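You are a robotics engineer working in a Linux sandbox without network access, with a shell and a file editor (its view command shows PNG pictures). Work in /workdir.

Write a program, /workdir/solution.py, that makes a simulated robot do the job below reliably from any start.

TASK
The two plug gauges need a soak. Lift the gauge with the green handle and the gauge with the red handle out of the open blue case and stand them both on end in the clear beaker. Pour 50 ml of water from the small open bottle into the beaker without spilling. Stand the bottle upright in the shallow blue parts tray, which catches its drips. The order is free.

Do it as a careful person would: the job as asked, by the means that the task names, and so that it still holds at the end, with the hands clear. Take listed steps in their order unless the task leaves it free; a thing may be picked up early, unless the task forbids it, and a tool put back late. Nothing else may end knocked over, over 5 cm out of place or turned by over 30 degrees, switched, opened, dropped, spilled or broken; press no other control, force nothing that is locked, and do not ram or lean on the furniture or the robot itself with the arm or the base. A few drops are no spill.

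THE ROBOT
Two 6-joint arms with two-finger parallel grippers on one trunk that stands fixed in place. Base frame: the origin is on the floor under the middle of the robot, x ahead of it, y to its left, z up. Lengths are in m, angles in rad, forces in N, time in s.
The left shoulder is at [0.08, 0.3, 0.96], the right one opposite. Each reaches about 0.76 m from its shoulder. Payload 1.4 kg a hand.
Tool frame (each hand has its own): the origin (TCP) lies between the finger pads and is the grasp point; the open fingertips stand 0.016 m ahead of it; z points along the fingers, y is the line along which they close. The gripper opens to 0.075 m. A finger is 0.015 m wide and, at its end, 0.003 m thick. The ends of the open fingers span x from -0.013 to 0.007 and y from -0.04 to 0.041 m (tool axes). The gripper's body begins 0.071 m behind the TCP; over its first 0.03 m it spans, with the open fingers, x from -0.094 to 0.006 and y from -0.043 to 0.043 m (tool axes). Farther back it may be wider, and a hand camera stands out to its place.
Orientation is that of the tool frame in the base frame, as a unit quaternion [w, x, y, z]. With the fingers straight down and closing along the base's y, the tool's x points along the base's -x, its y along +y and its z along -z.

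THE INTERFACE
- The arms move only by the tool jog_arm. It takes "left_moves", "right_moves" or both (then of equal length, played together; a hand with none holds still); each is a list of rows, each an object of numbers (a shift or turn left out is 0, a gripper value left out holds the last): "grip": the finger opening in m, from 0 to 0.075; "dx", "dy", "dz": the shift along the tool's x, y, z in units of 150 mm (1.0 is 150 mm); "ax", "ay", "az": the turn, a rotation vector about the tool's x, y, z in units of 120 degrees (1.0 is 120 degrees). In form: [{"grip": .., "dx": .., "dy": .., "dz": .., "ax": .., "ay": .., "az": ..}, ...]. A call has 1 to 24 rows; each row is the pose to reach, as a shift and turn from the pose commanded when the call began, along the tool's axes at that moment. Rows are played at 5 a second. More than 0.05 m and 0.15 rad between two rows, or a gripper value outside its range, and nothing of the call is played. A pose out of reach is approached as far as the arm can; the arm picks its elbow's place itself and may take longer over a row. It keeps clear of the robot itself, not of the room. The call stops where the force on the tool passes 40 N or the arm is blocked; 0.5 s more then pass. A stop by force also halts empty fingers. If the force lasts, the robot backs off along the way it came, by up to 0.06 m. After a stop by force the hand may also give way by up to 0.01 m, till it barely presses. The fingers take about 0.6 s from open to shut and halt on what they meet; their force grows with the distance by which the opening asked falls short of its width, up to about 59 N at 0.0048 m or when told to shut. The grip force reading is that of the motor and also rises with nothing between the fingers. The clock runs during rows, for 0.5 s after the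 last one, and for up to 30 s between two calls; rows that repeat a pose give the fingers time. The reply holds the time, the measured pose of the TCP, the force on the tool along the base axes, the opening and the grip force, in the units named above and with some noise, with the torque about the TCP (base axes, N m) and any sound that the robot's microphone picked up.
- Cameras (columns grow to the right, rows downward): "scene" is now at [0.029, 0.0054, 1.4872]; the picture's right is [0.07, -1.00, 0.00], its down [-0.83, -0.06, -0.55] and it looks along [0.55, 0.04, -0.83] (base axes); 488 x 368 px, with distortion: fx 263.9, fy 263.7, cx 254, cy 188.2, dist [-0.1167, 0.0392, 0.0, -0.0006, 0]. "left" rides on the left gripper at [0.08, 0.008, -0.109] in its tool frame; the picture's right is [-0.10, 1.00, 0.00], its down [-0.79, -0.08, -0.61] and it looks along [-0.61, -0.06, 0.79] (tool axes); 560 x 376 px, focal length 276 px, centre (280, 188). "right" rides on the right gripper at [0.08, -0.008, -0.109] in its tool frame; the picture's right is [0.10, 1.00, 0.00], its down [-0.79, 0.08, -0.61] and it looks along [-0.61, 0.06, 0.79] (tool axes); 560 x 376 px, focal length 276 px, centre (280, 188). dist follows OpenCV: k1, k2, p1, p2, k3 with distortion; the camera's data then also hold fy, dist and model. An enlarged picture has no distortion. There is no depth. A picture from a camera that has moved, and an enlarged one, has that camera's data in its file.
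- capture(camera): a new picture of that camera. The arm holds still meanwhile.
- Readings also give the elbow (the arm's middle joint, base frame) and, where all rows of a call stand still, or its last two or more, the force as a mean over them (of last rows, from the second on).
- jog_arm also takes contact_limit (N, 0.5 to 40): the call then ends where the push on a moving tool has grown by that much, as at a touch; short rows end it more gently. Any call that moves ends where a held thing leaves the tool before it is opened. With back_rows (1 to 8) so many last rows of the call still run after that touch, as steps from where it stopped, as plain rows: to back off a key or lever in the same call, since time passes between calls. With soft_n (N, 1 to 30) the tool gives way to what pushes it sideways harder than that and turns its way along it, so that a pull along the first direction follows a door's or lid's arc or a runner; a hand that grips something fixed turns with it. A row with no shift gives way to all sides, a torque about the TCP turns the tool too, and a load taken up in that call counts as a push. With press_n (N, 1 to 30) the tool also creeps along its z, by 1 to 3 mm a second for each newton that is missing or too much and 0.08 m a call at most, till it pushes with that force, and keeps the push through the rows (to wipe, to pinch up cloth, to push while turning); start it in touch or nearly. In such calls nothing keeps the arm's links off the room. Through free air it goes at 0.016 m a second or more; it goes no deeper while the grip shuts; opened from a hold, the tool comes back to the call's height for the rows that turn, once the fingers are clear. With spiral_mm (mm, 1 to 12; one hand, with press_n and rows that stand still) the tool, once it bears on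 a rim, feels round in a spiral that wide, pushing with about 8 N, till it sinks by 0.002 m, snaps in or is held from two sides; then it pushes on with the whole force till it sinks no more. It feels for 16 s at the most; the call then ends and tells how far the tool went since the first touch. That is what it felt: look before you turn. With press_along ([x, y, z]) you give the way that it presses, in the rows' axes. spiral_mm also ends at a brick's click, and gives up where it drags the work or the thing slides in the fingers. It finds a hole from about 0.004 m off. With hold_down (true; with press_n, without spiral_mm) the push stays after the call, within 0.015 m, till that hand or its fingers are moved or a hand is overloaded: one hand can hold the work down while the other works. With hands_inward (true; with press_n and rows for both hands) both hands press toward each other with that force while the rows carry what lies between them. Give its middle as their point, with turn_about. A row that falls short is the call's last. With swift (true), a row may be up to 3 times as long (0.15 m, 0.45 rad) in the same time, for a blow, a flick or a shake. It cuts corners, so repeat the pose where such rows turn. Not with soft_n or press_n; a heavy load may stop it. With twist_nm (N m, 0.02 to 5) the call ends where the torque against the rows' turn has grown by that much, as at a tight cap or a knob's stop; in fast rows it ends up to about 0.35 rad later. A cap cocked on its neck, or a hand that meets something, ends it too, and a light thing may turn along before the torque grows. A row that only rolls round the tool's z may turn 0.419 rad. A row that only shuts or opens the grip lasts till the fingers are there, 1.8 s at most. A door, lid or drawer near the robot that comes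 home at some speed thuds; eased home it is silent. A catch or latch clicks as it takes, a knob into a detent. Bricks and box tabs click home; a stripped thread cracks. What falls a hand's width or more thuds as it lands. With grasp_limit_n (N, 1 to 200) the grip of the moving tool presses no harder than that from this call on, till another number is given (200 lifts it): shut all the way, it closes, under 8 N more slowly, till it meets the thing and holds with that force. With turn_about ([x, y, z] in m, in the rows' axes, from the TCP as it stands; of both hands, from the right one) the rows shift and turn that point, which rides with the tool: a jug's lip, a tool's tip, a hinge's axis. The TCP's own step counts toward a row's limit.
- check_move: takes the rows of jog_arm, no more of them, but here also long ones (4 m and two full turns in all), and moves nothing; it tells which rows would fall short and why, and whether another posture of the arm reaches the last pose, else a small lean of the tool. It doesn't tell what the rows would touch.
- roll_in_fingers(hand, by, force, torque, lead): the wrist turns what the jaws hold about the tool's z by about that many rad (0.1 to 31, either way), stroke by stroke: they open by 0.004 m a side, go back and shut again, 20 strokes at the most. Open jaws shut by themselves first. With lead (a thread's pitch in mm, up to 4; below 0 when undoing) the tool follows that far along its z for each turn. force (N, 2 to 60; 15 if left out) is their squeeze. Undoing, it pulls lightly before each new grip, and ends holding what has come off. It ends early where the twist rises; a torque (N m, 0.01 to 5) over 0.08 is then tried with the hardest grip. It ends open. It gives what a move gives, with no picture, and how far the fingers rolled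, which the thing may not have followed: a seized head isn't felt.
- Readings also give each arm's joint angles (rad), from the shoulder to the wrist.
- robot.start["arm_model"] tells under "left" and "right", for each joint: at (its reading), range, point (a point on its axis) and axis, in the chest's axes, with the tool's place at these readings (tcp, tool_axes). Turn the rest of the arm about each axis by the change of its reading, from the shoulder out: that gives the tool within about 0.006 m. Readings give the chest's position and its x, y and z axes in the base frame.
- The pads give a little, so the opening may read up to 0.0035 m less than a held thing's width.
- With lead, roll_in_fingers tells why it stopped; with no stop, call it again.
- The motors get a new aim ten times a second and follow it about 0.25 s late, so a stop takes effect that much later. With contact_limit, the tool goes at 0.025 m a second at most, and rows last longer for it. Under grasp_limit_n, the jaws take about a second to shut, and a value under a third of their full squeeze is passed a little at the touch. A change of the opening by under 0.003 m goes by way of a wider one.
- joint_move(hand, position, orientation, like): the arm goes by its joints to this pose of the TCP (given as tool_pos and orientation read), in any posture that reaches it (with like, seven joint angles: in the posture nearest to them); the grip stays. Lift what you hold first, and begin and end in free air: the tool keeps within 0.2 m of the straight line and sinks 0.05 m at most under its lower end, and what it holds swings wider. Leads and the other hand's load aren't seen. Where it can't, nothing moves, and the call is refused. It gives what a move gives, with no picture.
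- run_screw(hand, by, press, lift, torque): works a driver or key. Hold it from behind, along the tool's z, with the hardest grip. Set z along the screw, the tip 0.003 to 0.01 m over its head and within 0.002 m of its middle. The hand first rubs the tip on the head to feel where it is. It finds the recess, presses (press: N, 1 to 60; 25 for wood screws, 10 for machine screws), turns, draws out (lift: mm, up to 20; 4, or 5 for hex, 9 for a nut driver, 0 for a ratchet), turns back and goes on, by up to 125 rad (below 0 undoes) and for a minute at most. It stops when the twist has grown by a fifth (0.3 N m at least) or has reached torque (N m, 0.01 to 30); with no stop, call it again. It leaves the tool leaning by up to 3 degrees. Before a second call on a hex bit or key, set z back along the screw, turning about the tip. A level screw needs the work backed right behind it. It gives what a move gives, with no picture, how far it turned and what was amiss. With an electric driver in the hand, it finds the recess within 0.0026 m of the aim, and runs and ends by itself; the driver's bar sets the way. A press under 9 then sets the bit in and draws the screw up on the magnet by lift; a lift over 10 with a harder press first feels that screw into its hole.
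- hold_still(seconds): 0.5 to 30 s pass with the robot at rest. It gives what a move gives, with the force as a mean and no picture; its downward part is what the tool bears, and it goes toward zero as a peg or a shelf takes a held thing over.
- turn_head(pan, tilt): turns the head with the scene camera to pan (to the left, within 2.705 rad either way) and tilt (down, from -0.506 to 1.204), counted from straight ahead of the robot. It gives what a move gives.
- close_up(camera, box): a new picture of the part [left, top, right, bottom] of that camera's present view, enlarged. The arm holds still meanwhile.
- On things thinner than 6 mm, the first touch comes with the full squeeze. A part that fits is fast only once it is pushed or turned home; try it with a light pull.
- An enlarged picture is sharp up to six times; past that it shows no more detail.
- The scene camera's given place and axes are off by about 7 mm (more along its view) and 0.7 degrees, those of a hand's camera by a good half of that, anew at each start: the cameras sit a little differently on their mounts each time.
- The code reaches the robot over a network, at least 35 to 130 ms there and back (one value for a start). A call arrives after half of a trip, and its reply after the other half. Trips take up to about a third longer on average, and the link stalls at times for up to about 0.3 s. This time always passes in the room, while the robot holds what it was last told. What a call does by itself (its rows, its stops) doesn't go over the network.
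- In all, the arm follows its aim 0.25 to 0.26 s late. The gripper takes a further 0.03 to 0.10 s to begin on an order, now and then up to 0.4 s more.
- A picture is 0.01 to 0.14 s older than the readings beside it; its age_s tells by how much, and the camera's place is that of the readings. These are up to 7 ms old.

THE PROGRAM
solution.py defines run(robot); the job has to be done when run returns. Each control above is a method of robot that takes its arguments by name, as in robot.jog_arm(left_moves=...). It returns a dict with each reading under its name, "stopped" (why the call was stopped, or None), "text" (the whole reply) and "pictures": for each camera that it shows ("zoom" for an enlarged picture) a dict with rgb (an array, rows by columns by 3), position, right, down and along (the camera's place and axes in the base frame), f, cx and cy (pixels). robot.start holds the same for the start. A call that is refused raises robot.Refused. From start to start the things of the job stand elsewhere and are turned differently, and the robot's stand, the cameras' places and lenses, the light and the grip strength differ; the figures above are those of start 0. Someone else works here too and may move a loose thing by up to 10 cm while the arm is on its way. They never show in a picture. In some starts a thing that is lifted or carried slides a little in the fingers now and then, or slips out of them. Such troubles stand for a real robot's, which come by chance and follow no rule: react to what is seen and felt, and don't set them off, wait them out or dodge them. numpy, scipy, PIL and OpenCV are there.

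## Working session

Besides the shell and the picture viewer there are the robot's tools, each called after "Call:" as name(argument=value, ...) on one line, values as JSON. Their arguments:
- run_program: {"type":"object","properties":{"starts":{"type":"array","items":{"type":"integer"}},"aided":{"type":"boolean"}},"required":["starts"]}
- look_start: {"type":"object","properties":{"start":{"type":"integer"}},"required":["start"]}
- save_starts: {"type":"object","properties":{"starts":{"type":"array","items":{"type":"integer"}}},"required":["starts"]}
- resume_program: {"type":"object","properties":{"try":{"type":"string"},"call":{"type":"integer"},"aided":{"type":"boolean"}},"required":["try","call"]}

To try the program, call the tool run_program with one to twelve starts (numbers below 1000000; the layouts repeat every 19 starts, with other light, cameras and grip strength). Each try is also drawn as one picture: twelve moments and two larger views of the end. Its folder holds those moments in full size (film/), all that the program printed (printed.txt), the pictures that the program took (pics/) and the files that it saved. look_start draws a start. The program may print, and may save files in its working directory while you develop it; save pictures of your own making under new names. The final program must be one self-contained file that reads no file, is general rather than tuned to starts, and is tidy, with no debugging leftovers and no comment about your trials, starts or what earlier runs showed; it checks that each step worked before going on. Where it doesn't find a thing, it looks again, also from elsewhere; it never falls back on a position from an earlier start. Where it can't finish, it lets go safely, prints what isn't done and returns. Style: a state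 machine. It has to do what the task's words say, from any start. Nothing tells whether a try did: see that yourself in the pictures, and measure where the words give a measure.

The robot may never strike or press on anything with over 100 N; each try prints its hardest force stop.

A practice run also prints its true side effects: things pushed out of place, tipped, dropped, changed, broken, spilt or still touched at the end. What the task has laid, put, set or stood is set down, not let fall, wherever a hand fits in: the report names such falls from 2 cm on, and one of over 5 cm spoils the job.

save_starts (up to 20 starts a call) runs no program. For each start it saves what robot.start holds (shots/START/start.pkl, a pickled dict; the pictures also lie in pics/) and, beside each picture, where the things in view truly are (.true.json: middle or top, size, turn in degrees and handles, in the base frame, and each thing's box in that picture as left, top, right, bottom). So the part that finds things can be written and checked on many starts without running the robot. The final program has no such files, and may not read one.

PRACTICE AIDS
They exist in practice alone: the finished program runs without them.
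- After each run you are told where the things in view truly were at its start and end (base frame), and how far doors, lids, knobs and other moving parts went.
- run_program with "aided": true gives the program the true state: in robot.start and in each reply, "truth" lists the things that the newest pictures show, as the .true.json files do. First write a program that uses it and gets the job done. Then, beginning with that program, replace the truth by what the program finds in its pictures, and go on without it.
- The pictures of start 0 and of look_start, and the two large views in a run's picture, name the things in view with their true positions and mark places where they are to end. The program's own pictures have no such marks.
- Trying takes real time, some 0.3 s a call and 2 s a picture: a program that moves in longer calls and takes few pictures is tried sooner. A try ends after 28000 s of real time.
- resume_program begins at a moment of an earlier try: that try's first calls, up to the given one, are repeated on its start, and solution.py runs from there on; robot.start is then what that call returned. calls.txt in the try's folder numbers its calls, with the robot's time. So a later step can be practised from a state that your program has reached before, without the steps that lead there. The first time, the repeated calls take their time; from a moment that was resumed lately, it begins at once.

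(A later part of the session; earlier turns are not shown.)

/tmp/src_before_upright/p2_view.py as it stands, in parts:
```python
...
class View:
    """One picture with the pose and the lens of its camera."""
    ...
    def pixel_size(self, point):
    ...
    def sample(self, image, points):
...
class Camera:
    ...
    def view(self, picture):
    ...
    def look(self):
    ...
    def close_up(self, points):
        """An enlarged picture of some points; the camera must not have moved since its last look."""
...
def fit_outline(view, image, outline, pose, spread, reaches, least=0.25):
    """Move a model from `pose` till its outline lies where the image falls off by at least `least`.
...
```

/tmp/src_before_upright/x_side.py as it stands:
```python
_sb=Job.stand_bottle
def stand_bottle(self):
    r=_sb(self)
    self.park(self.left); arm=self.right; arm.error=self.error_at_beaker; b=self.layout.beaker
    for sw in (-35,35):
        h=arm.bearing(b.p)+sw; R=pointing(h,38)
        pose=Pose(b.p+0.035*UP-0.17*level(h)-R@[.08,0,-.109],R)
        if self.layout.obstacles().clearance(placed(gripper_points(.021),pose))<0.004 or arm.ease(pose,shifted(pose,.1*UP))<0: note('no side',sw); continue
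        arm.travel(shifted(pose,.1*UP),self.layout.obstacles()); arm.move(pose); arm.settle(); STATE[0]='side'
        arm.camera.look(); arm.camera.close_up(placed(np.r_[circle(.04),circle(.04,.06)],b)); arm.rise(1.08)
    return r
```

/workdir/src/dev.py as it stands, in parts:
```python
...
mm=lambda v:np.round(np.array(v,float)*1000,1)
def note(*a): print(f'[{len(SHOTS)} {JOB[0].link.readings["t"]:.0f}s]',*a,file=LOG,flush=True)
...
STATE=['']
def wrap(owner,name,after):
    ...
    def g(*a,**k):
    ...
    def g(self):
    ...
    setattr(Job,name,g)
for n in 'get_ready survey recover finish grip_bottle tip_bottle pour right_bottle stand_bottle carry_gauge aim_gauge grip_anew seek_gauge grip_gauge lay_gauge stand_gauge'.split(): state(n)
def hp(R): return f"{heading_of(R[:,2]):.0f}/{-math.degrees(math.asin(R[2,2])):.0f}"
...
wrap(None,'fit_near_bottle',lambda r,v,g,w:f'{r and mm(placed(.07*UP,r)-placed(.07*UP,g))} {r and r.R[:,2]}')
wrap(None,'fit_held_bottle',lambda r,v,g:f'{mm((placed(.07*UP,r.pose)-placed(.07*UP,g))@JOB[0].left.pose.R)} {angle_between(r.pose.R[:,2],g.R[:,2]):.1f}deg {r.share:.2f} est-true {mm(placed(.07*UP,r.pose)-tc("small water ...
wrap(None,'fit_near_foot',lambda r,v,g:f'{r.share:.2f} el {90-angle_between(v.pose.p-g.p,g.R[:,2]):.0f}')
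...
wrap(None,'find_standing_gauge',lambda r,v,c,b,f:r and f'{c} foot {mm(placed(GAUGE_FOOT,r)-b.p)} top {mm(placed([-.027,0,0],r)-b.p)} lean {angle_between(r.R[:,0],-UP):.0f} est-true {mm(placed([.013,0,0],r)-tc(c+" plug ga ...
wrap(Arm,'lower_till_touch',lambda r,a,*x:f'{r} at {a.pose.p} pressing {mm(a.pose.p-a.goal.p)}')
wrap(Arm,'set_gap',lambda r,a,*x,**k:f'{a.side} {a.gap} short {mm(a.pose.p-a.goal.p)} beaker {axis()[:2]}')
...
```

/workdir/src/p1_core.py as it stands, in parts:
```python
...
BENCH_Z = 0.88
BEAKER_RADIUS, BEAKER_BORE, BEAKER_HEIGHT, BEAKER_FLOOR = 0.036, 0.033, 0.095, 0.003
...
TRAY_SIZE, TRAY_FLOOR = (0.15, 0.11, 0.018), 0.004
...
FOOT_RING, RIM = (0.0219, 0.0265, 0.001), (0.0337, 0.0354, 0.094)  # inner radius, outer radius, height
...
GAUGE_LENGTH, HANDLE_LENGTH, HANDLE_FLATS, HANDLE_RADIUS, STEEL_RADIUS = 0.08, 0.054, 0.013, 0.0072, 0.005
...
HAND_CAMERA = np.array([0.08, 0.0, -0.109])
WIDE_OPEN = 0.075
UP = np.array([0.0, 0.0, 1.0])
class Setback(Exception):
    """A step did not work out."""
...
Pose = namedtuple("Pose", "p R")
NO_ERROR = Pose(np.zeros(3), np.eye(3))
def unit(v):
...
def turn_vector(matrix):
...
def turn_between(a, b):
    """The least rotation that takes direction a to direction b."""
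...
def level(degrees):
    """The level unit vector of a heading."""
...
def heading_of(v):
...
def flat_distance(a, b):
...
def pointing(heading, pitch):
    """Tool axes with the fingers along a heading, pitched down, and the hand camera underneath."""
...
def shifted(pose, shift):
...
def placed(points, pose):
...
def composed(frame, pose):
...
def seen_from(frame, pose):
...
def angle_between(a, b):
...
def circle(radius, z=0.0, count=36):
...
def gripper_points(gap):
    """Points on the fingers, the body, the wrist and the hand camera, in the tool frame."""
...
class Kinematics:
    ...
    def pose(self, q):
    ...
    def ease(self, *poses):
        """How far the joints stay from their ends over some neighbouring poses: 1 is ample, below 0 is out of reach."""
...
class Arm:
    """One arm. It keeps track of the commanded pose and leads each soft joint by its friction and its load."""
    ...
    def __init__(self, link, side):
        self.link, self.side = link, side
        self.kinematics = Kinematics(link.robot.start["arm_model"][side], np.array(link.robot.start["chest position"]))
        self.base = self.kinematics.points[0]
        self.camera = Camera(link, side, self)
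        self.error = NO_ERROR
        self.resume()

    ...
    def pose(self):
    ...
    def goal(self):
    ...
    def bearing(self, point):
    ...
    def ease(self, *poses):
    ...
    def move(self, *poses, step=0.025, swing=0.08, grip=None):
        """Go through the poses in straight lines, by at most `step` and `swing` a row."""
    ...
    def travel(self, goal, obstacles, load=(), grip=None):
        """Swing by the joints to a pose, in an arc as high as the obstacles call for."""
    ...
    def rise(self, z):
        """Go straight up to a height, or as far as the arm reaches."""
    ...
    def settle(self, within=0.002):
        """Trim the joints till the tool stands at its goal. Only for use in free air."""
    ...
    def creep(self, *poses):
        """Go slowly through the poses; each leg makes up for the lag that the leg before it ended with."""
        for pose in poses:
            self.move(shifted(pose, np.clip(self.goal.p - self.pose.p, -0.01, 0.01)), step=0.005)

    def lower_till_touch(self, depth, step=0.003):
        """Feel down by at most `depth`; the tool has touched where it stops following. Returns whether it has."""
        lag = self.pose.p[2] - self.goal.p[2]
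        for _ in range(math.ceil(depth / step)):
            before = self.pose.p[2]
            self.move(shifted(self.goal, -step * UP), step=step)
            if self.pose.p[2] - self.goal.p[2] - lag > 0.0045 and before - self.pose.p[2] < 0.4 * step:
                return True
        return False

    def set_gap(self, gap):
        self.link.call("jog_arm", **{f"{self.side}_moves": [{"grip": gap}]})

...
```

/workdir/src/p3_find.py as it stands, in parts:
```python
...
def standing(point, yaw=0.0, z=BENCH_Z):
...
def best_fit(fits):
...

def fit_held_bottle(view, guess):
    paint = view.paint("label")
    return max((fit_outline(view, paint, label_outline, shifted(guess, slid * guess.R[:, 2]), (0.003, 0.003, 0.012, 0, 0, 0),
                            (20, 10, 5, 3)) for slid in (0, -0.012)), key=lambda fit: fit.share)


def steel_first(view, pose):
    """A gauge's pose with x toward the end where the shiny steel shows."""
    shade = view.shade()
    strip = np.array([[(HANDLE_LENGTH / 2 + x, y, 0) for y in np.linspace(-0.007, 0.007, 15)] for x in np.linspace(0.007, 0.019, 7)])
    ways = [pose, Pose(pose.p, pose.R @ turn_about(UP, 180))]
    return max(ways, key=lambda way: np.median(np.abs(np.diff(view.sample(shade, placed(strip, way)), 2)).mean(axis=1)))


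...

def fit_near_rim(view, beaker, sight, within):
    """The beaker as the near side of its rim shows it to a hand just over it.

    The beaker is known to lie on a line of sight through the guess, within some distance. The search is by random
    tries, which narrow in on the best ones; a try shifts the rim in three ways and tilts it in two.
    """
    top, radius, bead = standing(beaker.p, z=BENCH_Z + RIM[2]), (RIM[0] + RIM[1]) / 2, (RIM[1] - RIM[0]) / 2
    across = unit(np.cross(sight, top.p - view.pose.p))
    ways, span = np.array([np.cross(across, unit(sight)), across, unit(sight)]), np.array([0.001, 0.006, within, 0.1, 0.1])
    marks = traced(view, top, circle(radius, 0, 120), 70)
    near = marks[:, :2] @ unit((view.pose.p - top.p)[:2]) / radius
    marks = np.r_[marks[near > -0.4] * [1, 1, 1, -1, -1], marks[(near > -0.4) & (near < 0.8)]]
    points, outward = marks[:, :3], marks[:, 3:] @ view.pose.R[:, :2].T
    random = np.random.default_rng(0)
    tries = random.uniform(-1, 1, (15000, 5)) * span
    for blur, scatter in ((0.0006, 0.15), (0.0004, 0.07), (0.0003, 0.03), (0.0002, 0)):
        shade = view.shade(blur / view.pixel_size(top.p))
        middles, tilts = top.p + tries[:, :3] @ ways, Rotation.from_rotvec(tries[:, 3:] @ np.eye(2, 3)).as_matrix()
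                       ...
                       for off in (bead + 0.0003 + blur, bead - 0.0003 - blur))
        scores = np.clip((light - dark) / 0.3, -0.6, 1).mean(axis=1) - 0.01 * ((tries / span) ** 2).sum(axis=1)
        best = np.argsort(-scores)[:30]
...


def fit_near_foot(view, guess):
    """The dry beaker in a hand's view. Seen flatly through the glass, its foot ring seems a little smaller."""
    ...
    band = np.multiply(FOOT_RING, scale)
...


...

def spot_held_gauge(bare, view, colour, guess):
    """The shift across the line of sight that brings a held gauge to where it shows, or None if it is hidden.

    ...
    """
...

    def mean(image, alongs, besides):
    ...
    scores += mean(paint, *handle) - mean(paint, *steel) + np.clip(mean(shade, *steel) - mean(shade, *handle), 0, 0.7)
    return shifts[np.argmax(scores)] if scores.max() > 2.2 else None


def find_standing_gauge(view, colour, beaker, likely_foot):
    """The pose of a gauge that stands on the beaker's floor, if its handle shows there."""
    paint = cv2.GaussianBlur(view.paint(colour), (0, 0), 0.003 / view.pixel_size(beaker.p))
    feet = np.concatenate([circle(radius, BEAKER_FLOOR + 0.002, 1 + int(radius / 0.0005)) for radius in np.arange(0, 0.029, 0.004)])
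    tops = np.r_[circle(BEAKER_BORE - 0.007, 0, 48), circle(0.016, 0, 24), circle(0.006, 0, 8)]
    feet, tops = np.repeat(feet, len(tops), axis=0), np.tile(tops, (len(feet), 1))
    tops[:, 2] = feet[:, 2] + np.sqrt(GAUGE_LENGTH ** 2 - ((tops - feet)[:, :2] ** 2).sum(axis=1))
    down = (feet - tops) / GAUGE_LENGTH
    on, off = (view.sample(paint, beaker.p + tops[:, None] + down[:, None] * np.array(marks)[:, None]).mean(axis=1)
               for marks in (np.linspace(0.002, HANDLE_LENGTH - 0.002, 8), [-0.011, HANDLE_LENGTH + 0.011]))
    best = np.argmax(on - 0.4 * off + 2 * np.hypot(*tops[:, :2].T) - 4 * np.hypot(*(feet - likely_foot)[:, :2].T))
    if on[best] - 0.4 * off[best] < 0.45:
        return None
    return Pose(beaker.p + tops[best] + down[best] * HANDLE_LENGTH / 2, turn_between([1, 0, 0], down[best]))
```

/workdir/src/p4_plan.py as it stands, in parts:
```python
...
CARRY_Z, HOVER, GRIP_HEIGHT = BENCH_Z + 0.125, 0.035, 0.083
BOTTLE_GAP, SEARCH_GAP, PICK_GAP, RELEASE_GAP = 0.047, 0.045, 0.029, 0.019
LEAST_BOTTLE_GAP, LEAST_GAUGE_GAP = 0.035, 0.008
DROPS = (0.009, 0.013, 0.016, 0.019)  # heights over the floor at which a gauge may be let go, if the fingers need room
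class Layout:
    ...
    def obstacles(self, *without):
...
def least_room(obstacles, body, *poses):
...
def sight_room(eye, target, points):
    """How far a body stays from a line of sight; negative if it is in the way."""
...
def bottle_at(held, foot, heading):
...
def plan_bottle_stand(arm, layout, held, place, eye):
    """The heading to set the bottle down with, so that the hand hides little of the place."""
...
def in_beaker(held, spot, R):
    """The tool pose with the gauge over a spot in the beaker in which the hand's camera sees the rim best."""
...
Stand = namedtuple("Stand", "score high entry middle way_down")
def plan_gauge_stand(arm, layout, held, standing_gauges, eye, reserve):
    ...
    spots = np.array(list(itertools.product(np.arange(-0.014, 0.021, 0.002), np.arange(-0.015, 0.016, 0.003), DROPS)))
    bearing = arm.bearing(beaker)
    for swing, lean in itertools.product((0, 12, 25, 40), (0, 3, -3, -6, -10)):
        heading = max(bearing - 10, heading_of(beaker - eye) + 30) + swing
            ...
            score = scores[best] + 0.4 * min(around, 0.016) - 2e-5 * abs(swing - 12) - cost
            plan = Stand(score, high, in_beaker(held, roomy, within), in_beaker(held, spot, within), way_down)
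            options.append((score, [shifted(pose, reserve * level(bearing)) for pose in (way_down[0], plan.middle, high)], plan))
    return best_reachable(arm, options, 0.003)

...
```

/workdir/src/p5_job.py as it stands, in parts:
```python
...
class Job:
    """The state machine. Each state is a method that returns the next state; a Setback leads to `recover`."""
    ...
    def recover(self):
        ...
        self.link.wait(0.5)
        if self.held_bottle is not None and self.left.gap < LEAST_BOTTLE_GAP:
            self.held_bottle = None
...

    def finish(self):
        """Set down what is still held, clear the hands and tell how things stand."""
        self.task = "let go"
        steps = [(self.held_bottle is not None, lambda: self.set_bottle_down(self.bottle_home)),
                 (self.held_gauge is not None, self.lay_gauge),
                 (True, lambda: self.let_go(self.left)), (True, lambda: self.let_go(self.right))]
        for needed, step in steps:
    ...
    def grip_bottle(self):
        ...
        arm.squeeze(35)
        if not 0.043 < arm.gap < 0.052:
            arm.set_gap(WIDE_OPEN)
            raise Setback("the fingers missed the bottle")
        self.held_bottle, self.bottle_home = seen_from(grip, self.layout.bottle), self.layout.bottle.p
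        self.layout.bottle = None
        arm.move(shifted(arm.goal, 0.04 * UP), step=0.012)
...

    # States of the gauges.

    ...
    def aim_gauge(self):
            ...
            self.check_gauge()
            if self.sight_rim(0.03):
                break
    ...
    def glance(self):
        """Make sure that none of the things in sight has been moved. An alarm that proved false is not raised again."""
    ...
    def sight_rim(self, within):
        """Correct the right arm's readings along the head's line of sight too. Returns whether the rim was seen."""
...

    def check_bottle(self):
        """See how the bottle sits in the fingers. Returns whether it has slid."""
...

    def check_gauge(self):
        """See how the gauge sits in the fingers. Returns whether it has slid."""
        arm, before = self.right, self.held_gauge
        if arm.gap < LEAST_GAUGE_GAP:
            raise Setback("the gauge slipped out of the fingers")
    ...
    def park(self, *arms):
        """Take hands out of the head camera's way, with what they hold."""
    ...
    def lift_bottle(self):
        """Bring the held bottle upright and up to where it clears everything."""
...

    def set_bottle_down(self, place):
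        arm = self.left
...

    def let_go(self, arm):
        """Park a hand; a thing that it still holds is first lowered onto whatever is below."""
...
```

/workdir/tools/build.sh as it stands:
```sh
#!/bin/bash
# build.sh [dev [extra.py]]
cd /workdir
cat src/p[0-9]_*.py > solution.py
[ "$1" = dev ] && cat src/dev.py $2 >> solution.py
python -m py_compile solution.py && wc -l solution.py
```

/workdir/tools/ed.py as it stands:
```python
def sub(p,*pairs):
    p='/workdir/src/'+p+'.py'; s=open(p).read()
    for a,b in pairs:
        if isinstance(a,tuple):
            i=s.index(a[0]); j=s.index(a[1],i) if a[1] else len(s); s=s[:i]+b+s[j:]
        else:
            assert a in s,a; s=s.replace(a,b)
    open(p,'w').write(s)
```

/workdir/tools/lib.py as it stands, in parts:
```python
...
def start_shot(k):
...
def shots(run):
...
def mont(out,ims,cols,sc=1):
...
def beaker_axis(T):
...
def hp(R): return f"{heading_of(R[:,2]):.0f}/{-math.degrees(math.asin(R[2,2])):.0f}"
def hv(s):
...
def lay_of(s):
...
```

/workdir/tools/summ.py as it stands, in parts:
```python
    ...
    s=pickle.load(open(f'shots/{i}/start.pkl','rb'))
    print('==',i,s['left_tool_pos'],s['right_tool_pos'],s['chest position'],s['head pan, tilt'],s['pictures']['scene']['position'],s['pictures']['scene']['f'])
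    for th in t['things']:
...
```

```bash
cd /workdir && sed -n 72,110p runs/021_start1/log.txt | cut -c1-200; cat > /tmp/a1.py <<'E'
exec(open('/workdir/tools/lib.py').read())
S=shots('021_start1')
ims=[]
for i in range(50,60):
    s=S[i]; print(i,s['tag'],s['cam'],s['zoom'])
    if s['cam']=='scene' and s['zoom']: ims.append(s['pic']['rgb'][...,::-1])
mont('/workdir/view/a.png',ims,2)
E
python /tmp/a1.py
```

```text
[47 205s] lower_till_touch True at [ 0.4046 -0.3173  0.9009] pressing [1.8 1.  6.1]
[47 206s] squeeze right 0.012 short [1.6 1.9 5.1]
[48 208s] fit_held_gauge [-2. -0. -1.] 0.5deg 0.51 end [-2.8 -1.3  7.8] slant 34 est-true [6.8 8.7 5. ] lean 90 true tilt 49 z [0.909, 0.929] at [ -55.3 -350. ]
[48 208s] == carry_gauge stand the green gauge
[48 208s] plan_gauge_stand 49/34 /34 /34 score 13.4 room 4.0 [6.7] foot [ 0. -6. 16.] lean 0
[49 216s] fit_held_gauge [-1.3 -0.   1.3] 0.1deg 0.51 end [-3.9  0.1  7. ] slant 34 est-true [-0.6 -1.5 -1.4] lean 0 true tilt 90 z [1.007, 1.087] at [4.7 2. ]
[51 216s] sight_gauge 49/34 error [-19.8   9.   10. ] est-true [-0.4  0.3 -1. ]
[51 216s] plan_gauge_stand 37/37 /37 /37 score 12.9 room 5.6 [5.3] foot [ 0. -3. 16.] lean 3
[51 220s] creep off [-1.1 -1.7  0.3] lag [-0.4  1.8  1.7] elbow 1.11
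[53 220s] sight_gauge 38/37 error [-21.1   9.5   8.8] est-true [-2.6  0.8 -1.9]
[53 226s] creep off [-2.1 -1.4 -4.5] lag [-2.6  0.8 -2.7] elbow 1.45
[53 226s] == aim_gauge stand the green gauge
[54 226s] fit_held_gauge [-0.1 -0.  -0.6] 0.6deg 0.64 end [-4.  -0.2  7. ] slant 34 est-true [-2.  -1.  -1.2] lean 3 true tilt 88 z [0.927, 1.008] at [ 3.7 -2. ]
[56 226s] sight_gauge 38/37 error [-23.1   9.7   7.3] est-true [-4.   0.2 -2.7]
[57 226s] fit_near_rim 0.52 el 14 rim off [-3.4  1.5  0.6] tilt [-5.4  2.4]
[57 226s] learn_error right [-16.8   6.9   6.4] [ 6.8  5.8 -0.2] scene off [-12.8   1.2   0. ] held est-true [-1.5 -0.8 -3.8]
[57 226s] plan_gauge_stand 38/37 /37 /37 score 12.9 room 5.8 [5.3] foot [-0. -3. 16.] lean 3
[57 231s] creep off [0.4 0.5 2.2] lag [-1.2  2.   0.1] elbow 1.48
[58 231s] fit_held_gauge [-1.5  0.   0. ] 0.0deg 0.62 end [-5.2 -0.2  6.1] slant 34 est-true [-1.1 -0.3 -3. ] lean 3 true tilt 93 z [0.937, 1.018] at [ 4.7 -0. ]
[60 231s] SETBACK the head does not see the gauge over the beaker
[60 231s] == recover stand the green gauge
[60 236s] == survey look round
[65 240s] find_standing_gauge red foot [ 0.8 12.   5. ] top [18.4 18.4 82.8] lean 14 est-true [-1.1 -0.8 -0.1] true tilt 90 z [0.884, 0.964] at [10.7 16. ]
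[65 240s] inspect_beaker ml 0.0 case [ 0.516 -0.149] tray [0.417 0.209] bottle [0.565 0.093] beaker [0.448 0.066]
[65 240s] == carry_gauge stand the green gauge
[65 240s] plan_gauge_stand 50/37 /37 /37 score 12.5 room 4.6 [6.4] foot [-4.  0. 16.] lean 3
[66 250s] fit_held_gauge [ 1.2 -0.   0.6] 0.7deg 0.50 end [-4.3  0.8  6.8] slant 34 est-true [-0.8 -1.3 -0.7] lean 3 true tilt 88 z [1.0, 1.081] at [-4.3 -0. ]
[68 250s] sight_gauge 50/37 error [-19.8   9.   10. ] est-true [-0.5  0.4 -0.3]
[68 250s] plan_gauge_stand 38/37 /37 /37 score 12.7 room 5.0 [5.3] foot [-0. -3. 16.] lean 3
[68 254s] creep off [3.1 2.6 3.6] lag [-0.   2.4  2.2] elbow 1.06
[70 254s] sight_gauge 38/37 error [-18.9  10.1  11. ] est-true [-1.1  0.9  0.6]
[70 259s] creep off [-0.4  0.4  3.4] lag [-1.6  1.7  0.3] elbow 1.43
[70 259s] == aim_gauge stand the green gauge
[71 259s] fit_held_gauge [ 0.1  0.  -0.6] 0.2deg 0.60 end [-4.2  0.1  6.9] slant 34 est-true [-0.3  0.9  0.9] lean 3 true tilt 87 z [0.933, 1.014] at [ 3.7 -2. ]
[73 259s] sight_gauge 38/37 error [-22.1  10.    8.5] est-true [-3.5  0.8 -1.6]
[74 259s] fit_near_rim 0.60 el 14 rim off [-3.5  2.1 -2.2] tilt [1.8 1.4]
[74 259s] learn_error right [-19.8   6.9  10.4] [ 5.8 -1.4  0.1] scene off [-12.8   1.2   0. ] held est-true [-0.  -1.4  0.6]
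[74 259s] plan_gauge_stand 38/37 /37 /37 score 12.9 room 5.5 [5.3] foot [-0. -3. 16.] lean 3
[74 264s] creep off [-1.  -0.5 -3.1] lag [-1.4  1.4 -0.7] elbow 1.37
50 carry_gauge scene True
51 carry_gauge scene False
52 carry_gauge scene True
53 aim_gauge right False
54 aim_gauge scene False
55 aim_gauge scene True
56 aim_gauge right True
57 aim_gauge right False
58 aim_gauge scene False
59 aim_gauge scene True
```

View /workdir/view/a.png

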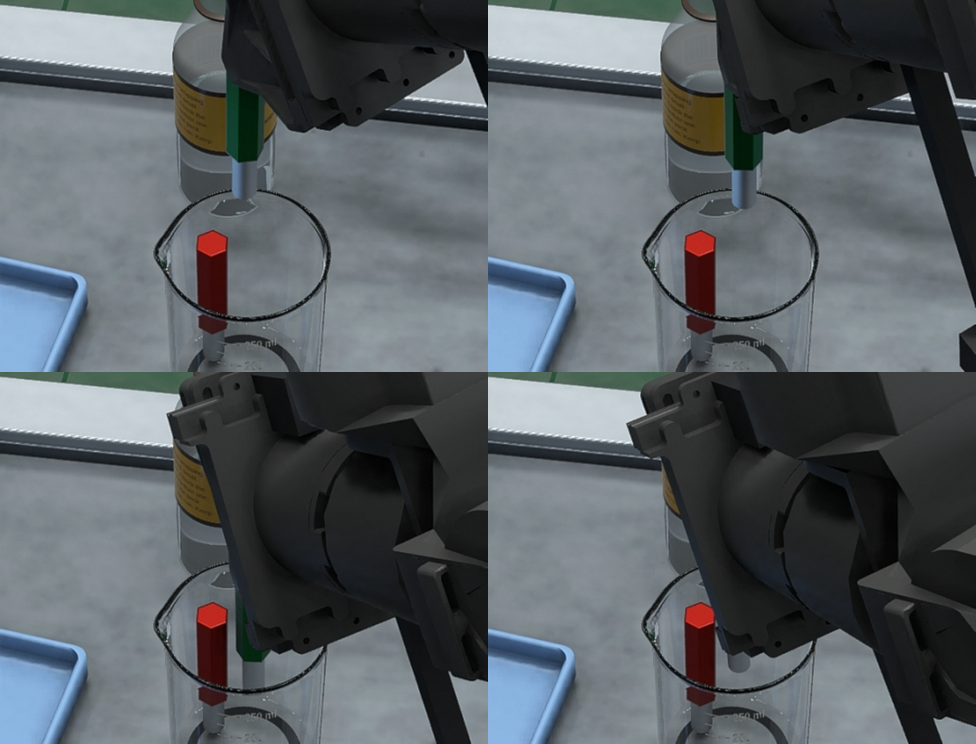

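```bash
cd /workdir && cat > /tmp/a2.py <<'E'
exec(open('/workdir/tools/lib.py').read())
src=open('/workdir/src/p3_find.py').read()
a=src.index('def spot_held_gauge'); b=src.index('def find_standing_gauge')
exec(src[a:b].replace('return shifts[np.argmax(scores)] if scores.max() > 2.2 else None','return shifts[np.argmax(scores)],scores.max()'))
def rtool(s):
    r=s['read']; w,x,y,z=r['right_orientation']
    return Pose(np.array(r['right_tool_pos']),Rotation.from_quat([x,y,z,w]).as_matrix())
for run in ['021_start1','021_start4','021_start10','021_start13','021_start18']:
    S=shots(run); err=NO_ERROR; bare=None
    for i,s in enumerate(S):
        if s['cam']=='right': err=Pose(*s['error'])
        if s['cam']=='scene' and s['zoom'] and s['tag']=='survey': bare=View(s['pic'])
        if s['cam']=='scene' and s['zoom'] and s['tag'] in('aim_gauge',):
            t=rtool(s); pose=Pose(t.p+err.p,err.R@t.R); g=composed(pose,Pose(*s['hg'])); v=View(s['pic'])
            sh,sc=spot_held_gauge(bare,v,s['colour'],g); pose=shifted(pose,sh); g=shifted(g,sh)
            B=gripper_points(.0135); B=B[(B[:,2]<-.045)&(B[:,0]<.01)]
            print(run,i,hp(pose.R),'rel heading %.0f'%(heading_of(pose.R[:,2])-heading_of(g.p-v.pose.p)),'el %.0f'%(90-angle_between(v.pose.p-g.p,UP)),'score %.2f'%sc,[round(1000*sight_room(v.pose.p,placed([x,0,0],g),placed(B,pose)),1) for x in(.007,.027,.05)])
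E
python /tmp/a2.py
```

```text
021_start1 26 48/34 rel heading 41 el 51 score 3.41 [3.9, 8.4, 13.3]
021_start1 30 49/34 rel heading 39 el 50 score 3.36 [2.4, 6.6, 11.4]
021_start1 55 38/37 rel heading 31 el 51 score 2.59 [-8.8, -5.8, 3.0]
021_start1 59 39/37 rel heading 31 el 50 score 1.60 [-7.4, -4.3, 5.9]
021_start1 72 38/37 rel heading 31 el 51 score 2.81 [-7.2, -4.2, 5.5]
021_start1 76 38/37 rel heading 31 el 51 score 2.62 [-8.0, -5.0, 4.9]
021_start4 47 33/26 rel heading 30 el 41 score 3.03 [-1.2, 1.9, 11.5]
021_start4 51 34/26 rel heading 30 el 40 score 3.05 [-1.1, 2.1, 13.5]
021_start4 87 46/34 rel heading 42 el 41 score 3.02 [13.5, 18.9, 29.7]
021_start4 91 33/34 rel heading 30 el 42 score 2.73 [-1.4, 10.7, 23.9]
021_start10 26 39/26 rel heading 32 el 42 score 3.11 [1.3, 4.6, 11.0]
021_start10 30 39/29 rel heading 31 el 42 score 3.25 [-0.7, 3.7, 15.8]
021_start10 55 39/29 rel heading 32 el 42 score 3.23 [0.7, 4.4, 15.1]
021_start10 59 38/35 rel heading 31 el 43 score 3.37 [-2.5, 8.4, 21.3]
021_start13 26 38/18 rel heading 29 el 40 score 3.06 [-1.9, 0.8, 5.6]
021_start13 30 39/15 rel heading 30 el 39 score 3.20 [-0.2, 2.5, 5.6]
021_start13 34 39/19 rel heading 29 el 39 score 3.31 [-1.1, 1.6, 9.4]
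021_start13 59 39/24 rel heading 31 el 40 score 3.40 [-0.5, 2.7, 13.0]
021_start13 63 39/22 rel heading 30 el 41 score 3.06 [-1.8, 1.5, 7.7]
021_start18 27 48/35 rel heading 43 el 44 score 3.37 [13.5, 18.4, 27.2]
021_start18 31 48/30 rel heading 41 el 44 score 3.56 [10.9, 15.6, 20.9]
021_start18 65 47/34 rel heading 42 el 44 score 3.37 [11.6, 16.3, 23.9]
021_start18 69 47/37 rel heading 42 el 45 score 3.09 [9.6, 14.5, 24.8]
```

```bash
cd /workdir && cat > /tmp/a3.py <<'E'
exec(open('/workdir/tools/lib.py').read())
src=open('/workdir/src/p3_find.py').read()
a=src.index('def fit_near_rim'); b=src.index('def fit_near_foot')
exec(src[a:b].replace('0.01 * ((tries / span) ** 2).sum(axis=1)','((tries / span) ** 2) @ [.01,.01,.01,WT,WT]'))
from multiprocessing import Pool
def one(run):
    global WT
    S=shots(run); out=[]; first=True
    for i,s in enumerate(S):
        if s['tag']=='carry_gauge': first=True
        if s['cam']=='scene' and not s['zoom']: eye=np.array(s['pic']['position'])
        if s['cam']=='right' and s['zoom'] and s['tag']=='aim_gauge':
            v,tool=hv(s); g=composed(tool,Pose(*s['hg'])); b=lay_of(s).beaker; err=Pose(*s['error'])
            line=f'{run} {i} {hp(tool.R)} prior {np.degrees(turn_vector(err.R))[:2].round(1)}'
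            for WT in (.01,.05,.15):
                f=fit_near_rim(v,b,g.p-eye,.03 if first else .008)
                line+=f' | {f.share:.2f} {np.degrees(turn_vector(turn_between(f.pose.R[:,2],UP)@err.R))[:2].round(1)} {np.round(1000*np.linalg.norm(placed(RIM[2]*UP,f.pose)-placed(RIM[2]*UP,b)),1)}'
            out.append(line); first=False
    return '\n'.join(out)
with Pool(5) as p: print('\n'.join(p.map(one,['021_start1','021_start4','021_start10','021_start13','021_start18'])))
E
time python /tmp/a3.py; nproc
```

```text
021_start1 27 48/34 prior [0. 0.] | 0.61 [6.  0.6] 21.2 | 0.59 [5.1 0.2] 21.6 | 0.51 [2.8 0.6] 15.4
021_start1 31 49/34 prior [6.  0.6] | 0.75 [4.4 0.4] 2.4 | 0.75 [4.4 0.4] 2.4 | 0.74 [5.4 0.3] 2.1
021_start1 56 38/37 prior [4.4 0.4] | 0.52 [6.8 5.8] 3.7 | 0.55 [ 5.4 -0.4] 4.7 | 0.54 [5.5 0. ] 4.3
021_start1 73 38/37 prior [4.4 0.4] | 0.60 [ 5.8 -1.4] 4.6 | 0.59 [ 6.1 -0.7] 4.5 | 0.57 [5.7 0. ] 4.0
021_start1 77 38/37 prior [ 5.8 -1.4] | 0.62 [ 6.2 -1.8] 2.4 | 0.62 [ 6.2 -1.9] 2.2 | 0.63 [ 6.2 -1.7] 2.3
021_start4 48 33/26 prior [0. 0.] | 0.75 [1.6 0.3] 6.2 | 0.76 [1.4 0.5] 5.9 | 0.74 [1.4 0.4] 6.3
021_start4 52 34/26 prior [1.6 0.3] | 0.61 [1.7 6.5] 2.2 | 0.58 [1.6 6.3] 2.6 | 0.69 [1.5 0.8] 3.7
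021_start4 88 46/34 prior [1.7 6.5] | 0.53 [0.6 2.3] 3.8 | 0.51 [-0.2  2.5] 4.7 | 0.45 [0.6 2.7] 2.6
021_start4 92 33/34 prior [0.6 2.3] | 0.69 [1.6 0.5] 1.7 | 0.69 [1.7 0.3] 1.7 | 0.66 [1.9 0.3] 2.4
021_start10 27 39/26 prior [0. 0.] | 0.67 [-2.2  1.6] 16.7 | 0.68 [-1.4  0.7] 15.3 | 0.67 [-1.3  0.5] 15.5
021_start10 31 39/29 prior [-2.2  1.6] | 0.66 [-2.4  0.5] 1.2 | 0.65 [-1.1  0.1] 2.2 | 0.66 [-2.3  0.6] 1.1
021_start10 56 39/29 prior [-2.4  0.5] | 0.76 [-2.7  1.5] 3.0 | 0.75 [-2.7  1.4] 2.4 | 0.73 [-2.4  1.6] 2.5
021_start10 60 38/35 prior [-2.7  1.5] | 0.64 [-4.3  2.4] 4.0 | 0.62 [-4.3  2.3] 4.1 | 0.62 [-4.3  2.5] 3.8
021_start13 27 38/18 prior [0. 0.] | 0.68 [ 2.7 -4.4] 13.0 | 0.64 [ 2.6 -4.3] 12.7 | 0.70 [-0.4 -1.9] 19.3
021_start13 31 39/15 prior [ 2.7 -4.4] | 0.80 [-1.8 -0.8] 5.2 | 0.76 [ 0.  -2.9] 3.2 | 0.73 [ 0.3 -3. ] 3.3
021_start13 35 39/19 prior [-1.8 -0.8] | 0.80 [-2.3 -0.8] 2.5 | 0.78 [-1.6 -1.1] 2.6 | 0.80 [-2.  -1.1] 2.4
021_start13 60 39/24 prior [-2.3 -0.8] | 0.77 [ 0.9 -3.5] 1.9 | 0.76 [ 0.6 -3.4] 2.5 | 0.76 [-1.4 -0.8] 1.8
021_start13 64 39/22 prior [ 0.9 -3.5] | 0.71 [ 0.4 -3.4] 1.9 | 0.70 [ 0.5 -3.5] 1.9 | 0.69 [ 0.6 -3.4] 2.0
021_start18 28 48/35 prior [0. 0.] | 0.88 [ 3.6 -1. ] 17.1 | 0.86 [ 3.7 -1.2] 17.2 | 0.82 [ 3.7 -1.1] 17.0
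021_start18 32 48/30 prior [ 3.6 -1. ] | 0.84 [ 3.7 -1.5] 1.9 | 0.84 [ 3.4 -1.5] 1.7 | 0.85 [ 3.7 -1.4] 1.8
021_start18 66 47/34 prior [ 3.7 -1.5] | 0.74 [ 3.5 -1.4] 3.2 | 0.75 [ 3.3 -1.4] 2.8 | 0.76 [ 3.1 -1.3] 2.8
021_start18 70 47/37 prior [ 3.5 -1.4] | 0.73 [ 3.6 -1.7] 1.3 | 0.73 [ 3.5 -1. ] 1.2 | 0.73 [ 3.7 -1.3] 1.7
2
real	0m38.958s
user	1m4.728s
sys	0m7.822s
```

```bash
cd /workdir && cp -r src /tmp/src_ctx_start && cat > /tmp/e1.py <<'E'
exec(open('/workdir/tools/ed.py').read())
sub('p3_find',
 (('def find_standing_gauge',None),'''def find_standing_gauge(view, colour, beaker, likely_foot):
    """The pose of a gauge that stands on the beaker's floor, upright or leaning on the wall, if its handle shows there."""
    paint = cv2.GaussianBlur(view.paint(colour), (0, 0), 0.003 / view.pixel_size(beaker.p))
    feet = np.concatenate([circle(r, BEAKER_FLOOR + 0.001, 1 + int(r / 0.0003)) for r in np.arange(0, 0.029, 0.002)])
    wall = circle(BEAKER_BORE - HANDLE_RADIUS, 0, 48)
    leaning = np.repeat(feet[::3], len(wall), axis=0)
    feet, tops = np.r_[feet, leaning], np.r_[feet, np.tile(wall, (len(feet[::3]), 1))]
    tops[:, 2] = feet[:, 2] + np.sqrt(GAUGE_LENGTH ** 2 - ((tops - feet)[:, :2] ** 2).sum(axis=1))
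    down = (feet - tops) / GAUGE_LENGTH
    on, off = (view.sample(paint, beaker.p + tops[:, None] + down[:, None] * np.array(marks)[:, None]).mean(axis=1)
               for marks in (np.linspace(0.002, HANDLE_LENGTH - 0.002, 8), [-0.011, HANDLE_LENGTH + 0.011]))
    shown = on - 0.4 * off
    best = np.argmax(shown + 0.06 * (down[:, 2] < -0.9999) - 4 * np.hypot(*(feet - likely_foot)[:, :2].T))
    if shown[best] < 0.45:
        return None
    return Pose(beaker.p + tops[best] + down[best] * HANDLE_LENGTH / 2, turn_between([1, 0, 0], down[best]))
'''),
 ('''    ways, span = np.array([np.cross(across, unit(sight)), across, unit(sight)]), np.array([0.001, 0.006, within, 0.1, 0.1])
''','''    ways = np.array([np.cross(across, unit(sight)), across, unit(sight)])
    span = np.array([0.001, 0.006, within, 0.025 + 2.5 * within, 0.025 + 2.5 * within])
'''),
 ('random.uniform(-1, 1, (15000, 5)) * span','random.normal(0, 0.6, (15000, 5)) * span'),
 ('- 0.01 * ((tries / span) ** 2)','- 0.02 * ((tries / span) ** 2)'))
sub('p4_plan',
 ('''            plan = Stand(score, high, in_beaker(held, roomy, within), in_beaker(held, spot, within), way_down)
            options.append((score, [shifted(pose, reserve * level(bearing)) for pose in (way_down[0], plan.middle, high)], plan))
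''','''            entry, middle = in_beaker(held, roomy, within), in_beaker(held, spot, within)
            sight = sight_room(eye, placed(HANDLE_LENGTH / 2 * held.R[:, 0] + held.p, middle), placed(palm, middle))
            score += np.interp(sight, (-0.01, 0, 0.004), (-0.012, -0.001, 0))
            reached = [shifted(pose, reserve * level(bearing)) for pose in (way_down[0], middle, high)]
            options.append((score, reached, Stand(score, high, entry, middle, way_down)))
'''),
 ('''    bearing = arm.bearing(beaker)
    for swing, lean''','''    bearing, palm = arm.bearing(beaker), body[(body[:, 2] < -0.045) & (body[:, 0] < 0.01)]
    for swing, lean'''))
sub('p1_core',('np.clip(self.goal.p - self.pose.p, -0.01, 0.01)','np.clip(self.goal.p - self.pose.p, -0.015, 0.015)'))
sub('p5_job',('if self.sight_rim(0.03):','if self.sight_rim(0.03 if self.error_at_beaker is NO_ERROR else 0.018):'))
E
python /tmp/e1.py; cat > /tmp/a4.py <<'E'
exec(open('/workdir/tools/lib.py').read())
for run in ['021_start1','021_start4','021_start10','021_start13','021_start18','020_start1','020_start4','019_start1','016_start10','016_start4']:
    S=shots(run); seen=set()
    for i,s in enumerate(S[:-1]):
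        n=S[i+1]
        if s['tag']=='survey' and s['zoom'] and s['cam']=='scene' and (n['tag']!='survey' if run<'019' else n['zoom'] and (i+2==len(S) or S[i+2]['tag']!='survey')):
            lay=lay_of(s); T=s['all']; ax=beaker_axis(T); v=View(s['pic'])
            if lay.beaker is None: continue
            for c in ('red','green'):
                t=T[c+' plug gauge']; off=np.array(t['centre'])-ax
                if np.hypot(*off[:2])>.04 or off[2]>.06: continue
                r=find_standing_gauge(v,c,lay.beaker,off+[.003,-.002,0])
                print(run,i,c,'true z',t['centre'][2],'at',(off[:2]*1000).round(1),r and f"lean {angle_between(r.R[:,0],-UP):.0f} est-true {((placed([.013,0,0],r)-lay.beaker.p-off)*1000).round(1)}")
E
python /tmp/a4.py
```

```text
021_start1 36 red true z 0.924 at [10.7 16. ] lean 0 est-true [ 3.8  0.5 -0. ]
021_start1 63 red true z 0.924 at [10.7 16. ] lean 0 est-true [ 3.8  0.5 -0. ]
021_start1 82 red true z 0.924 at [10.7 16. ] lean 0 est-true [ 3.8  0.5 -0. ]
021_start1 82 green true z 0.924 at [-1.3 -3. ] lean 0 est-true [ 4.9  1.3 -0. ]
021_start4 57 red true z 0.924 at [17.6 10.4] lean 0 est-true [-0.6  0.3 -0. ]
021_start4 67 red true z 0.924 at [17.6 10.4] lean 0 est-true [-0.6  0.3 -0. ]
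021_start4 97 red true z 0.924 at [17.6 10.4] lean 0 est-true [-1.7  1.8 -0. ]
021_start4 97 green true z 0.924 at [-6.4 -0.6] lean 0 est-true [ 0.5 -0.3 -0. ]
021_start10 36 red true z 0.924 at [ 8.1 11.8] lean 0 est-true [ 0.2 -0.5 -0. ]
021_start10 65 red true z 0.924 at [ 8.1 11.8] lean 0 est-true [-0.1  2.1 -0. ]
021_start10 65 green true z 0.924 at [-2.9 -0.2] lean 0 est-true [-1.1  0.2 -0. ]
021_start13 40 red true z 0.924 at [13.3 10. ] lean 0 est-true [-1.1  0.3 -0. ]
021_start13 69 red true z 0.924 at [13.3 10. ] lean 0 est-true [ 0.2  1.9 -0. ]
021_start13 69 green true z 0.924 at [-4.7 -1. ] lean 0 est-true [ 1.1 -0.7 -0. ]
021_start18 37 red true z 0.924 at [10.6 12.9] lean 0 est-true [ 0.4 -1.3 -0. ]
021_start18 46 red true z 0.924 at [10.6 12.9] lean 0 est-true [ 0.4 -1.3 -0. ]
021_start18 75 red true z 0.924 at [10.6 12.9] lean 0 est-true [ 0.4 -1.3 -0. ]
021_start18 75 green true z 0.924 at [-6.4 -4.1] lean 0 est-true [-0.3 -0.3 -0. ]
016_start10 35 red true z 0.923 at [7.1 9.8] lean 18 est-true [ 1.8  0.3 -1. ]
016_start10 49 red true z 0.923 at [7.1 9.8] lean 18 est-true [ 1.8  0.3 -1. ]
016_start4 44 red true z 0.923 at [8.5 4.4] lean 19 est-true [ 3.8 -0.7 -1.3]
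016_start4 60 red true z 0.923 at [8.5 4.4] lean 19 est-true [ 3.8 -0.7 -1.3]
```

```bash
cd /workdir && cat > /tmp/e2.py <<'E'
exec(open('/workdir/tools/ed.py').read())
sub('p1_core',
 (('    def lower_till_touch','    def set_gap'),'''    def lower_till_touch(self, depth, step=0.003):
        """Feel down by at most `depth`; the tool has touched where it stops following. Returns whether it has."""
        heights, lag = [self.pose.p[2]] * 2, self.pose.p[2] - self.goal.p[2]
        for _ in range(math.ceil(depth / step)):
            self.move(shifted(self.goal, -step * UP), step=step)
            heights.append(self.pose.p[2])
            behind = heights[-1] - self.goal.p[2] - lag
            if behind > 0.014 or behind > 0.0065 and heights[-3] - heights[-1] < 0.7 * step:
                return True
        return False

'''))
sub('p3_find',
 (('def fit_held_bottle','def steel_first'),'''def fit_held_bottle(view, guess, slides):
    paint, spread = view.paint("label"), (0.003, 0.003, 0.012, 0, 0, 0)
    return best_fit(fit_outline(view, paint, label_outline, shifted(guess, -slid * guess.R[:, 2]), spread, (20, 10, 5, 3))
                    for slid in slides)


'''))
sub('p4_plan',('LEAST_BOTTLE_GAP, LEAST_GAUGE_GAP = 0.035, 0.008','LEAST_BOTTLE_GAP, LEAST_GAP = 0.043, 0.008  # below these the fingers are off the bottle\'s body, and empty'))
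sub('p5_job',
 (('        if self.held_bottle is not None and self.left.gap < LEAST_BOTTLE_GAP:','    def finish'),'''        if self.left.gap < LEAST_GAP:
            self.held_bottle = None
        if self.right.gap < LEAST_GAP:
            self.held_gauge = None
        if self.held_bottle is not None and self.left.gap < LEAST_BOTTLE_GAP:
            return self.put_bottle_back
        return self.survey

'''),
 ('''        steps = [(self.held_bottle is not None, lambda: self.set_bottle_down(self.bottle_home)),
                 (self.held_gauge is not None, self.lay_gauge),
''','''        steps = [(self.held_bottle is not None, self.put_bottle_back), (self.held_gauge is not None, self.lay_gauge),
'''),
 ('if not 0.043 < arm.gap < 0.052:','if not LEAST_BOTTLE_GAP < arm.gap < 0.052:'),
 ('''        self.held_bottle, self.bottle_home = seen_from(grip, self.layout.bottle), self.layout.bottle.p
''','''        self.held_bottle, self.bottle_home = seen_from(grip, self.layout.bottle), standing(self.layout.bottle.p + way).p
'''),
 (('    def stand_bottle','    # States of the gauges'),'''    def stand_bottle(self):
        self.carry_bottle(self.layout.tray.p + TRAY_FLOOR * UP)
        self.release_bottle(0.05)
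        return self.survey

    def put_bottle_back(self):
        """Set the bottle down where it was taken from, for instance because it has slid to its neck."""
        arm = self.left
        self.sight_bottle(np.arange(0, 0.061, 0.012))
        if flat_distance(composed(arm.pose, self.held_bottle).p, self.bottle_home) > 0.02:
            self.carry_bottle(self.bottle_home)
        self.release_bottle(CARRY_Z - BENCH_Z + 0.04)
        return self.survey

'''),
 (('    def check_bottle','    def check_gauge'),'''    def sight_bottle(self, slides=(0, 0.012)):
        """See how the bottle sits in the fingers, given how far down it may have slid. Returns whether it has slid."""
        arm, before = self.left, self.held_bottle
        fit = fit_held_bottle(arm.camera.look(), composed(arm.pose, before), slides)
        slide = (seen_from(arm.pose, fit.pose).p - before.p) @ before.R[:, 2]
        if fit.share < 0.35 or abs(slide) < 0.003:
            return False
        self.held_bottle = shifted(before, slide * before.R[:, 2])
        return True

    def check_bottle(self):
        """Make sure that the fingers still hold the bottle's body. Returns whether it has slid."""
        if self.left.gap < LEAST_BOTTLE_GAP:
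            raise Setback("the bottle slipped in the fingers")
        return self.sight_bottle()

'''),
 ('arm.gap < LEAST_GAUGE_GAP','arm.gap < LEAST_GAP'),
 (('    def set_bottle_down','    def let_go'),'''    def carry_bottle(self, place):
        """Bring the held bottle to just over a place."""
        arm = self.left
        heading = plan_bottle_stand(arm, self.layout, self.held_bottle, place, self.eye)
        if heading is None:
            raise Setback("no way to set the bottle down is clear")
        self.lift_bottle()
        for height in (CARRY_Z - place[2], 0.035):
            arm.move(bottle_at(self.held_bottle, place + height * UP, heading), step=0.02)
            arm.settle(0.004)
            self.sight_bottle(np.arange(0, 0.061, 0.012))
            self.glance()
        arm.move(bottle_at(self.held_bottle, place + 0.012 * UP, heading), step=0.01)

    def release_bottle(self, depth):
        """Feel down till the bottle stands, let it go and draw the hand back."""
        arm = self.left
        if not arm.lower_till_touch(depth):
            raise Setback("the bottle met nothing")
        self.glance()
        arm.set_gap(WIDE_OPEN)
        self.held_bottle, self.layout.bottle = None, standing(composed(arm.pose, self.held_bottle).p)
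        arm.move(shifted(arm.goal, 0.02 * UP - 0.055 * level(heading_of(arm.goal.R[:, 2]))), step=0.012)

'''))
s=open('/workdir/src/dev.py').read()
s=s.replace("'fit_held_bottle',lambda r,v,g:","'fit_held_bottle',lambda r,v,g,sl:").replace("right_bottle stand_bottle","right_bottle stand_bottle put_bottle_back")
s=s.replace("wrap(Arm,'lower_till_touch',lambda r,a,*x:f'{r} at {a.pose.p} pressing {mm(a.pose.p-a.goal.p)}')",
"""ZS=[]
_play=Arm.play
def play(self,*a,**k):
    _play(self,*a,**k); ZS.append(self.pose.p[2])
Arm.play=play
_ltt=Arm.lower_till_touch
def ltt(self,*a,**k):
    ZS[:]=[self.pose.p[2]]; lag=self.pose.p[2]-self.goal.p[2]; r=_ltt(self,*a,**k)
    note('lower_till_touch',f'{r} at {self.pose.p} lag {mm(lag)} pressing {mm(self.pose.p-self.goal.p)} steps {mm(-np.diff(ZS))}'); return r
Arm.lower_till_touch=ltt""")
open('/workdir/src/dev.py','w').write(s)
E
python /tmp/e2.py; cat > /tmp/a5.py <<'E'
exec(open('/workdir/tools/lib.py').read())
S=shots('017_start4')
for i,s in enumerate(S[:12]): print(i,s['tag'],s['cam'],s['zoom'],s['read']['left_finger_gap'], s['all']['small water bottle']['centre'])
E
python /tmp/a5.py; cat src/x_side.py
```

```text
0 survey scene False 0.0748 [0.615, 0.133, 0.95]
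1 survey scene True 0.0748 [0.615, 0.133, 0.95]
2 survey scene True 0.0748 [0.615, 0.133, 0.95]
3 survey scene True 0.0748 [0.615, 0.133, 0.95]
4 survey scene True 0.0748 [0.615, 0.133, 0.95]
5 grip_bottle scene False 0.0748 [0.615, 0.133, 0.95]
6 grip_bottle left False 0.0748 [0.615, 0.133, 0.95]
7 grip_bottle left False 0.0748 [0.615, 0.133, 0.95]
8 grip_bottle left False 0.0748 [0.615, 0.133, 0.95]
9 survey scene False 0.0187 [0.163, 0.438, 1.001]
10 survey scene True 0.0187 [0.163, 0.438, 1.001]
11 survey scene True 0.0187 [0.163, 0.438, 1.001]
_sb=Job.stand_bottle
def stand_bottle(self):
    r=_sb(self)
    self.park(self.left); arm=self.right; arm.error=self.error_at_beaker; b=self.layout.beaker
    for sw in (-35,35):
        h=arm.bearing(b.p)+sw; R=pointing(h,38)
        pose=Pose(b.p+0.035*UP-0.17*level(h)-R@[.08,0,-.109],R)
        if self.layout.obstacles().clearance(placed(gripper_points(.021),pose))<0.004 or arm.ease(pose,shifted(pose,.1*UP))<0: note('no side',sw); continue
        arm.travel(shifted(pose,.1*UP),self.layout.obstacles()); arm.move(pose); arm.settle(); STATE[0]='side'
        arm.camera.look(); arm.camera.close_up(placed(np.r_[circle(.04),circle(.04,.06)],b)); arm.rise(1.08)
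    return r
```

```bash
cd /workdir && cat > src/x_side.py <<'E'
_fin=Job.finish
def finish(self):
    r=_fin(self)
    b=self.layout.beaker; want=heading_of(b.R[:,0])-90; opts=[]
    for arm in (self.left,self.right):
        for h in range(-90,91,10):
            R=pointing(h,38); pose=Pose(b.p+0.045*UP-0.215*level(h)-R@HAND_CAMERA,R)
            if least_room(self.layout.obstacles(),gripper_points(.075),pose,shifted(pose,.05*UP))>0.012 and arm.ease(pose,shifted(pose,.12*UP))>0.1:
                opts.append((angle_between(level(h),level(want)),arm.side,arm,pose))
    if not opts: note('no side'); return r
    off,_,arm,pose=min(opts,key=lambda o:o[:2]); note('side',arm.side,off); STATE[0]='side'
    arm.error=NO_ERROR; arm.travel(shifted(pose,.12*UP),self.layout.obstacles(),grip=.075); arm.move(pose); arm.settle()
    arm.camera.look(); arm.camera.close_up(placed(np.r_[circle(.04,-.01),circle(.04,.08)],b)); arm.rise(1.08); self.park(arm)
    return r
Job.finish=finish
E
tools/build.sh dev src/x_side.py; python - <<'E'
exec(open('/workdir/tools/lib.py').read())
for k in range(19):
    s,T=start_shot(k); print(k,T['sample beaker']['yaw'],np.round(T['sample beaker']['centre'][:2],2),end='; ')
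E
```

```text
1930 solution.py
0 151.0 [ 0.53 -0.  ]; 1 -81.0 [0.46 0.07]; 2 145.0 [0.47 0.02]; 3 96.0 [0.42 0.05]; 4 -43.0 [0.61 0.03]; 5 95.0 [0.44 0.1 ]; 6 51.0 [ 0.46 -0.  ]; 7 -173.0 [0.51 0.03]; 8 146.0 [0.43 0.06]; 9 8.0 [0.41 0.07]; 10 -62.0 [0.57 0.1 ]; 11 -76.0 [ 0.53 -0.01]; 12 147.0 [0.48 0.01]; 13 -99.0 [0.6  0.11]; 14 42.0 [0.52 0.  ]; 15 104.0 [0.53 0.01]; 16 -134.0 [ 0.55 -0.01]; 17 94.0 [0.55 0.03]; 18 -107.0 [0.55 0.06]; 
```

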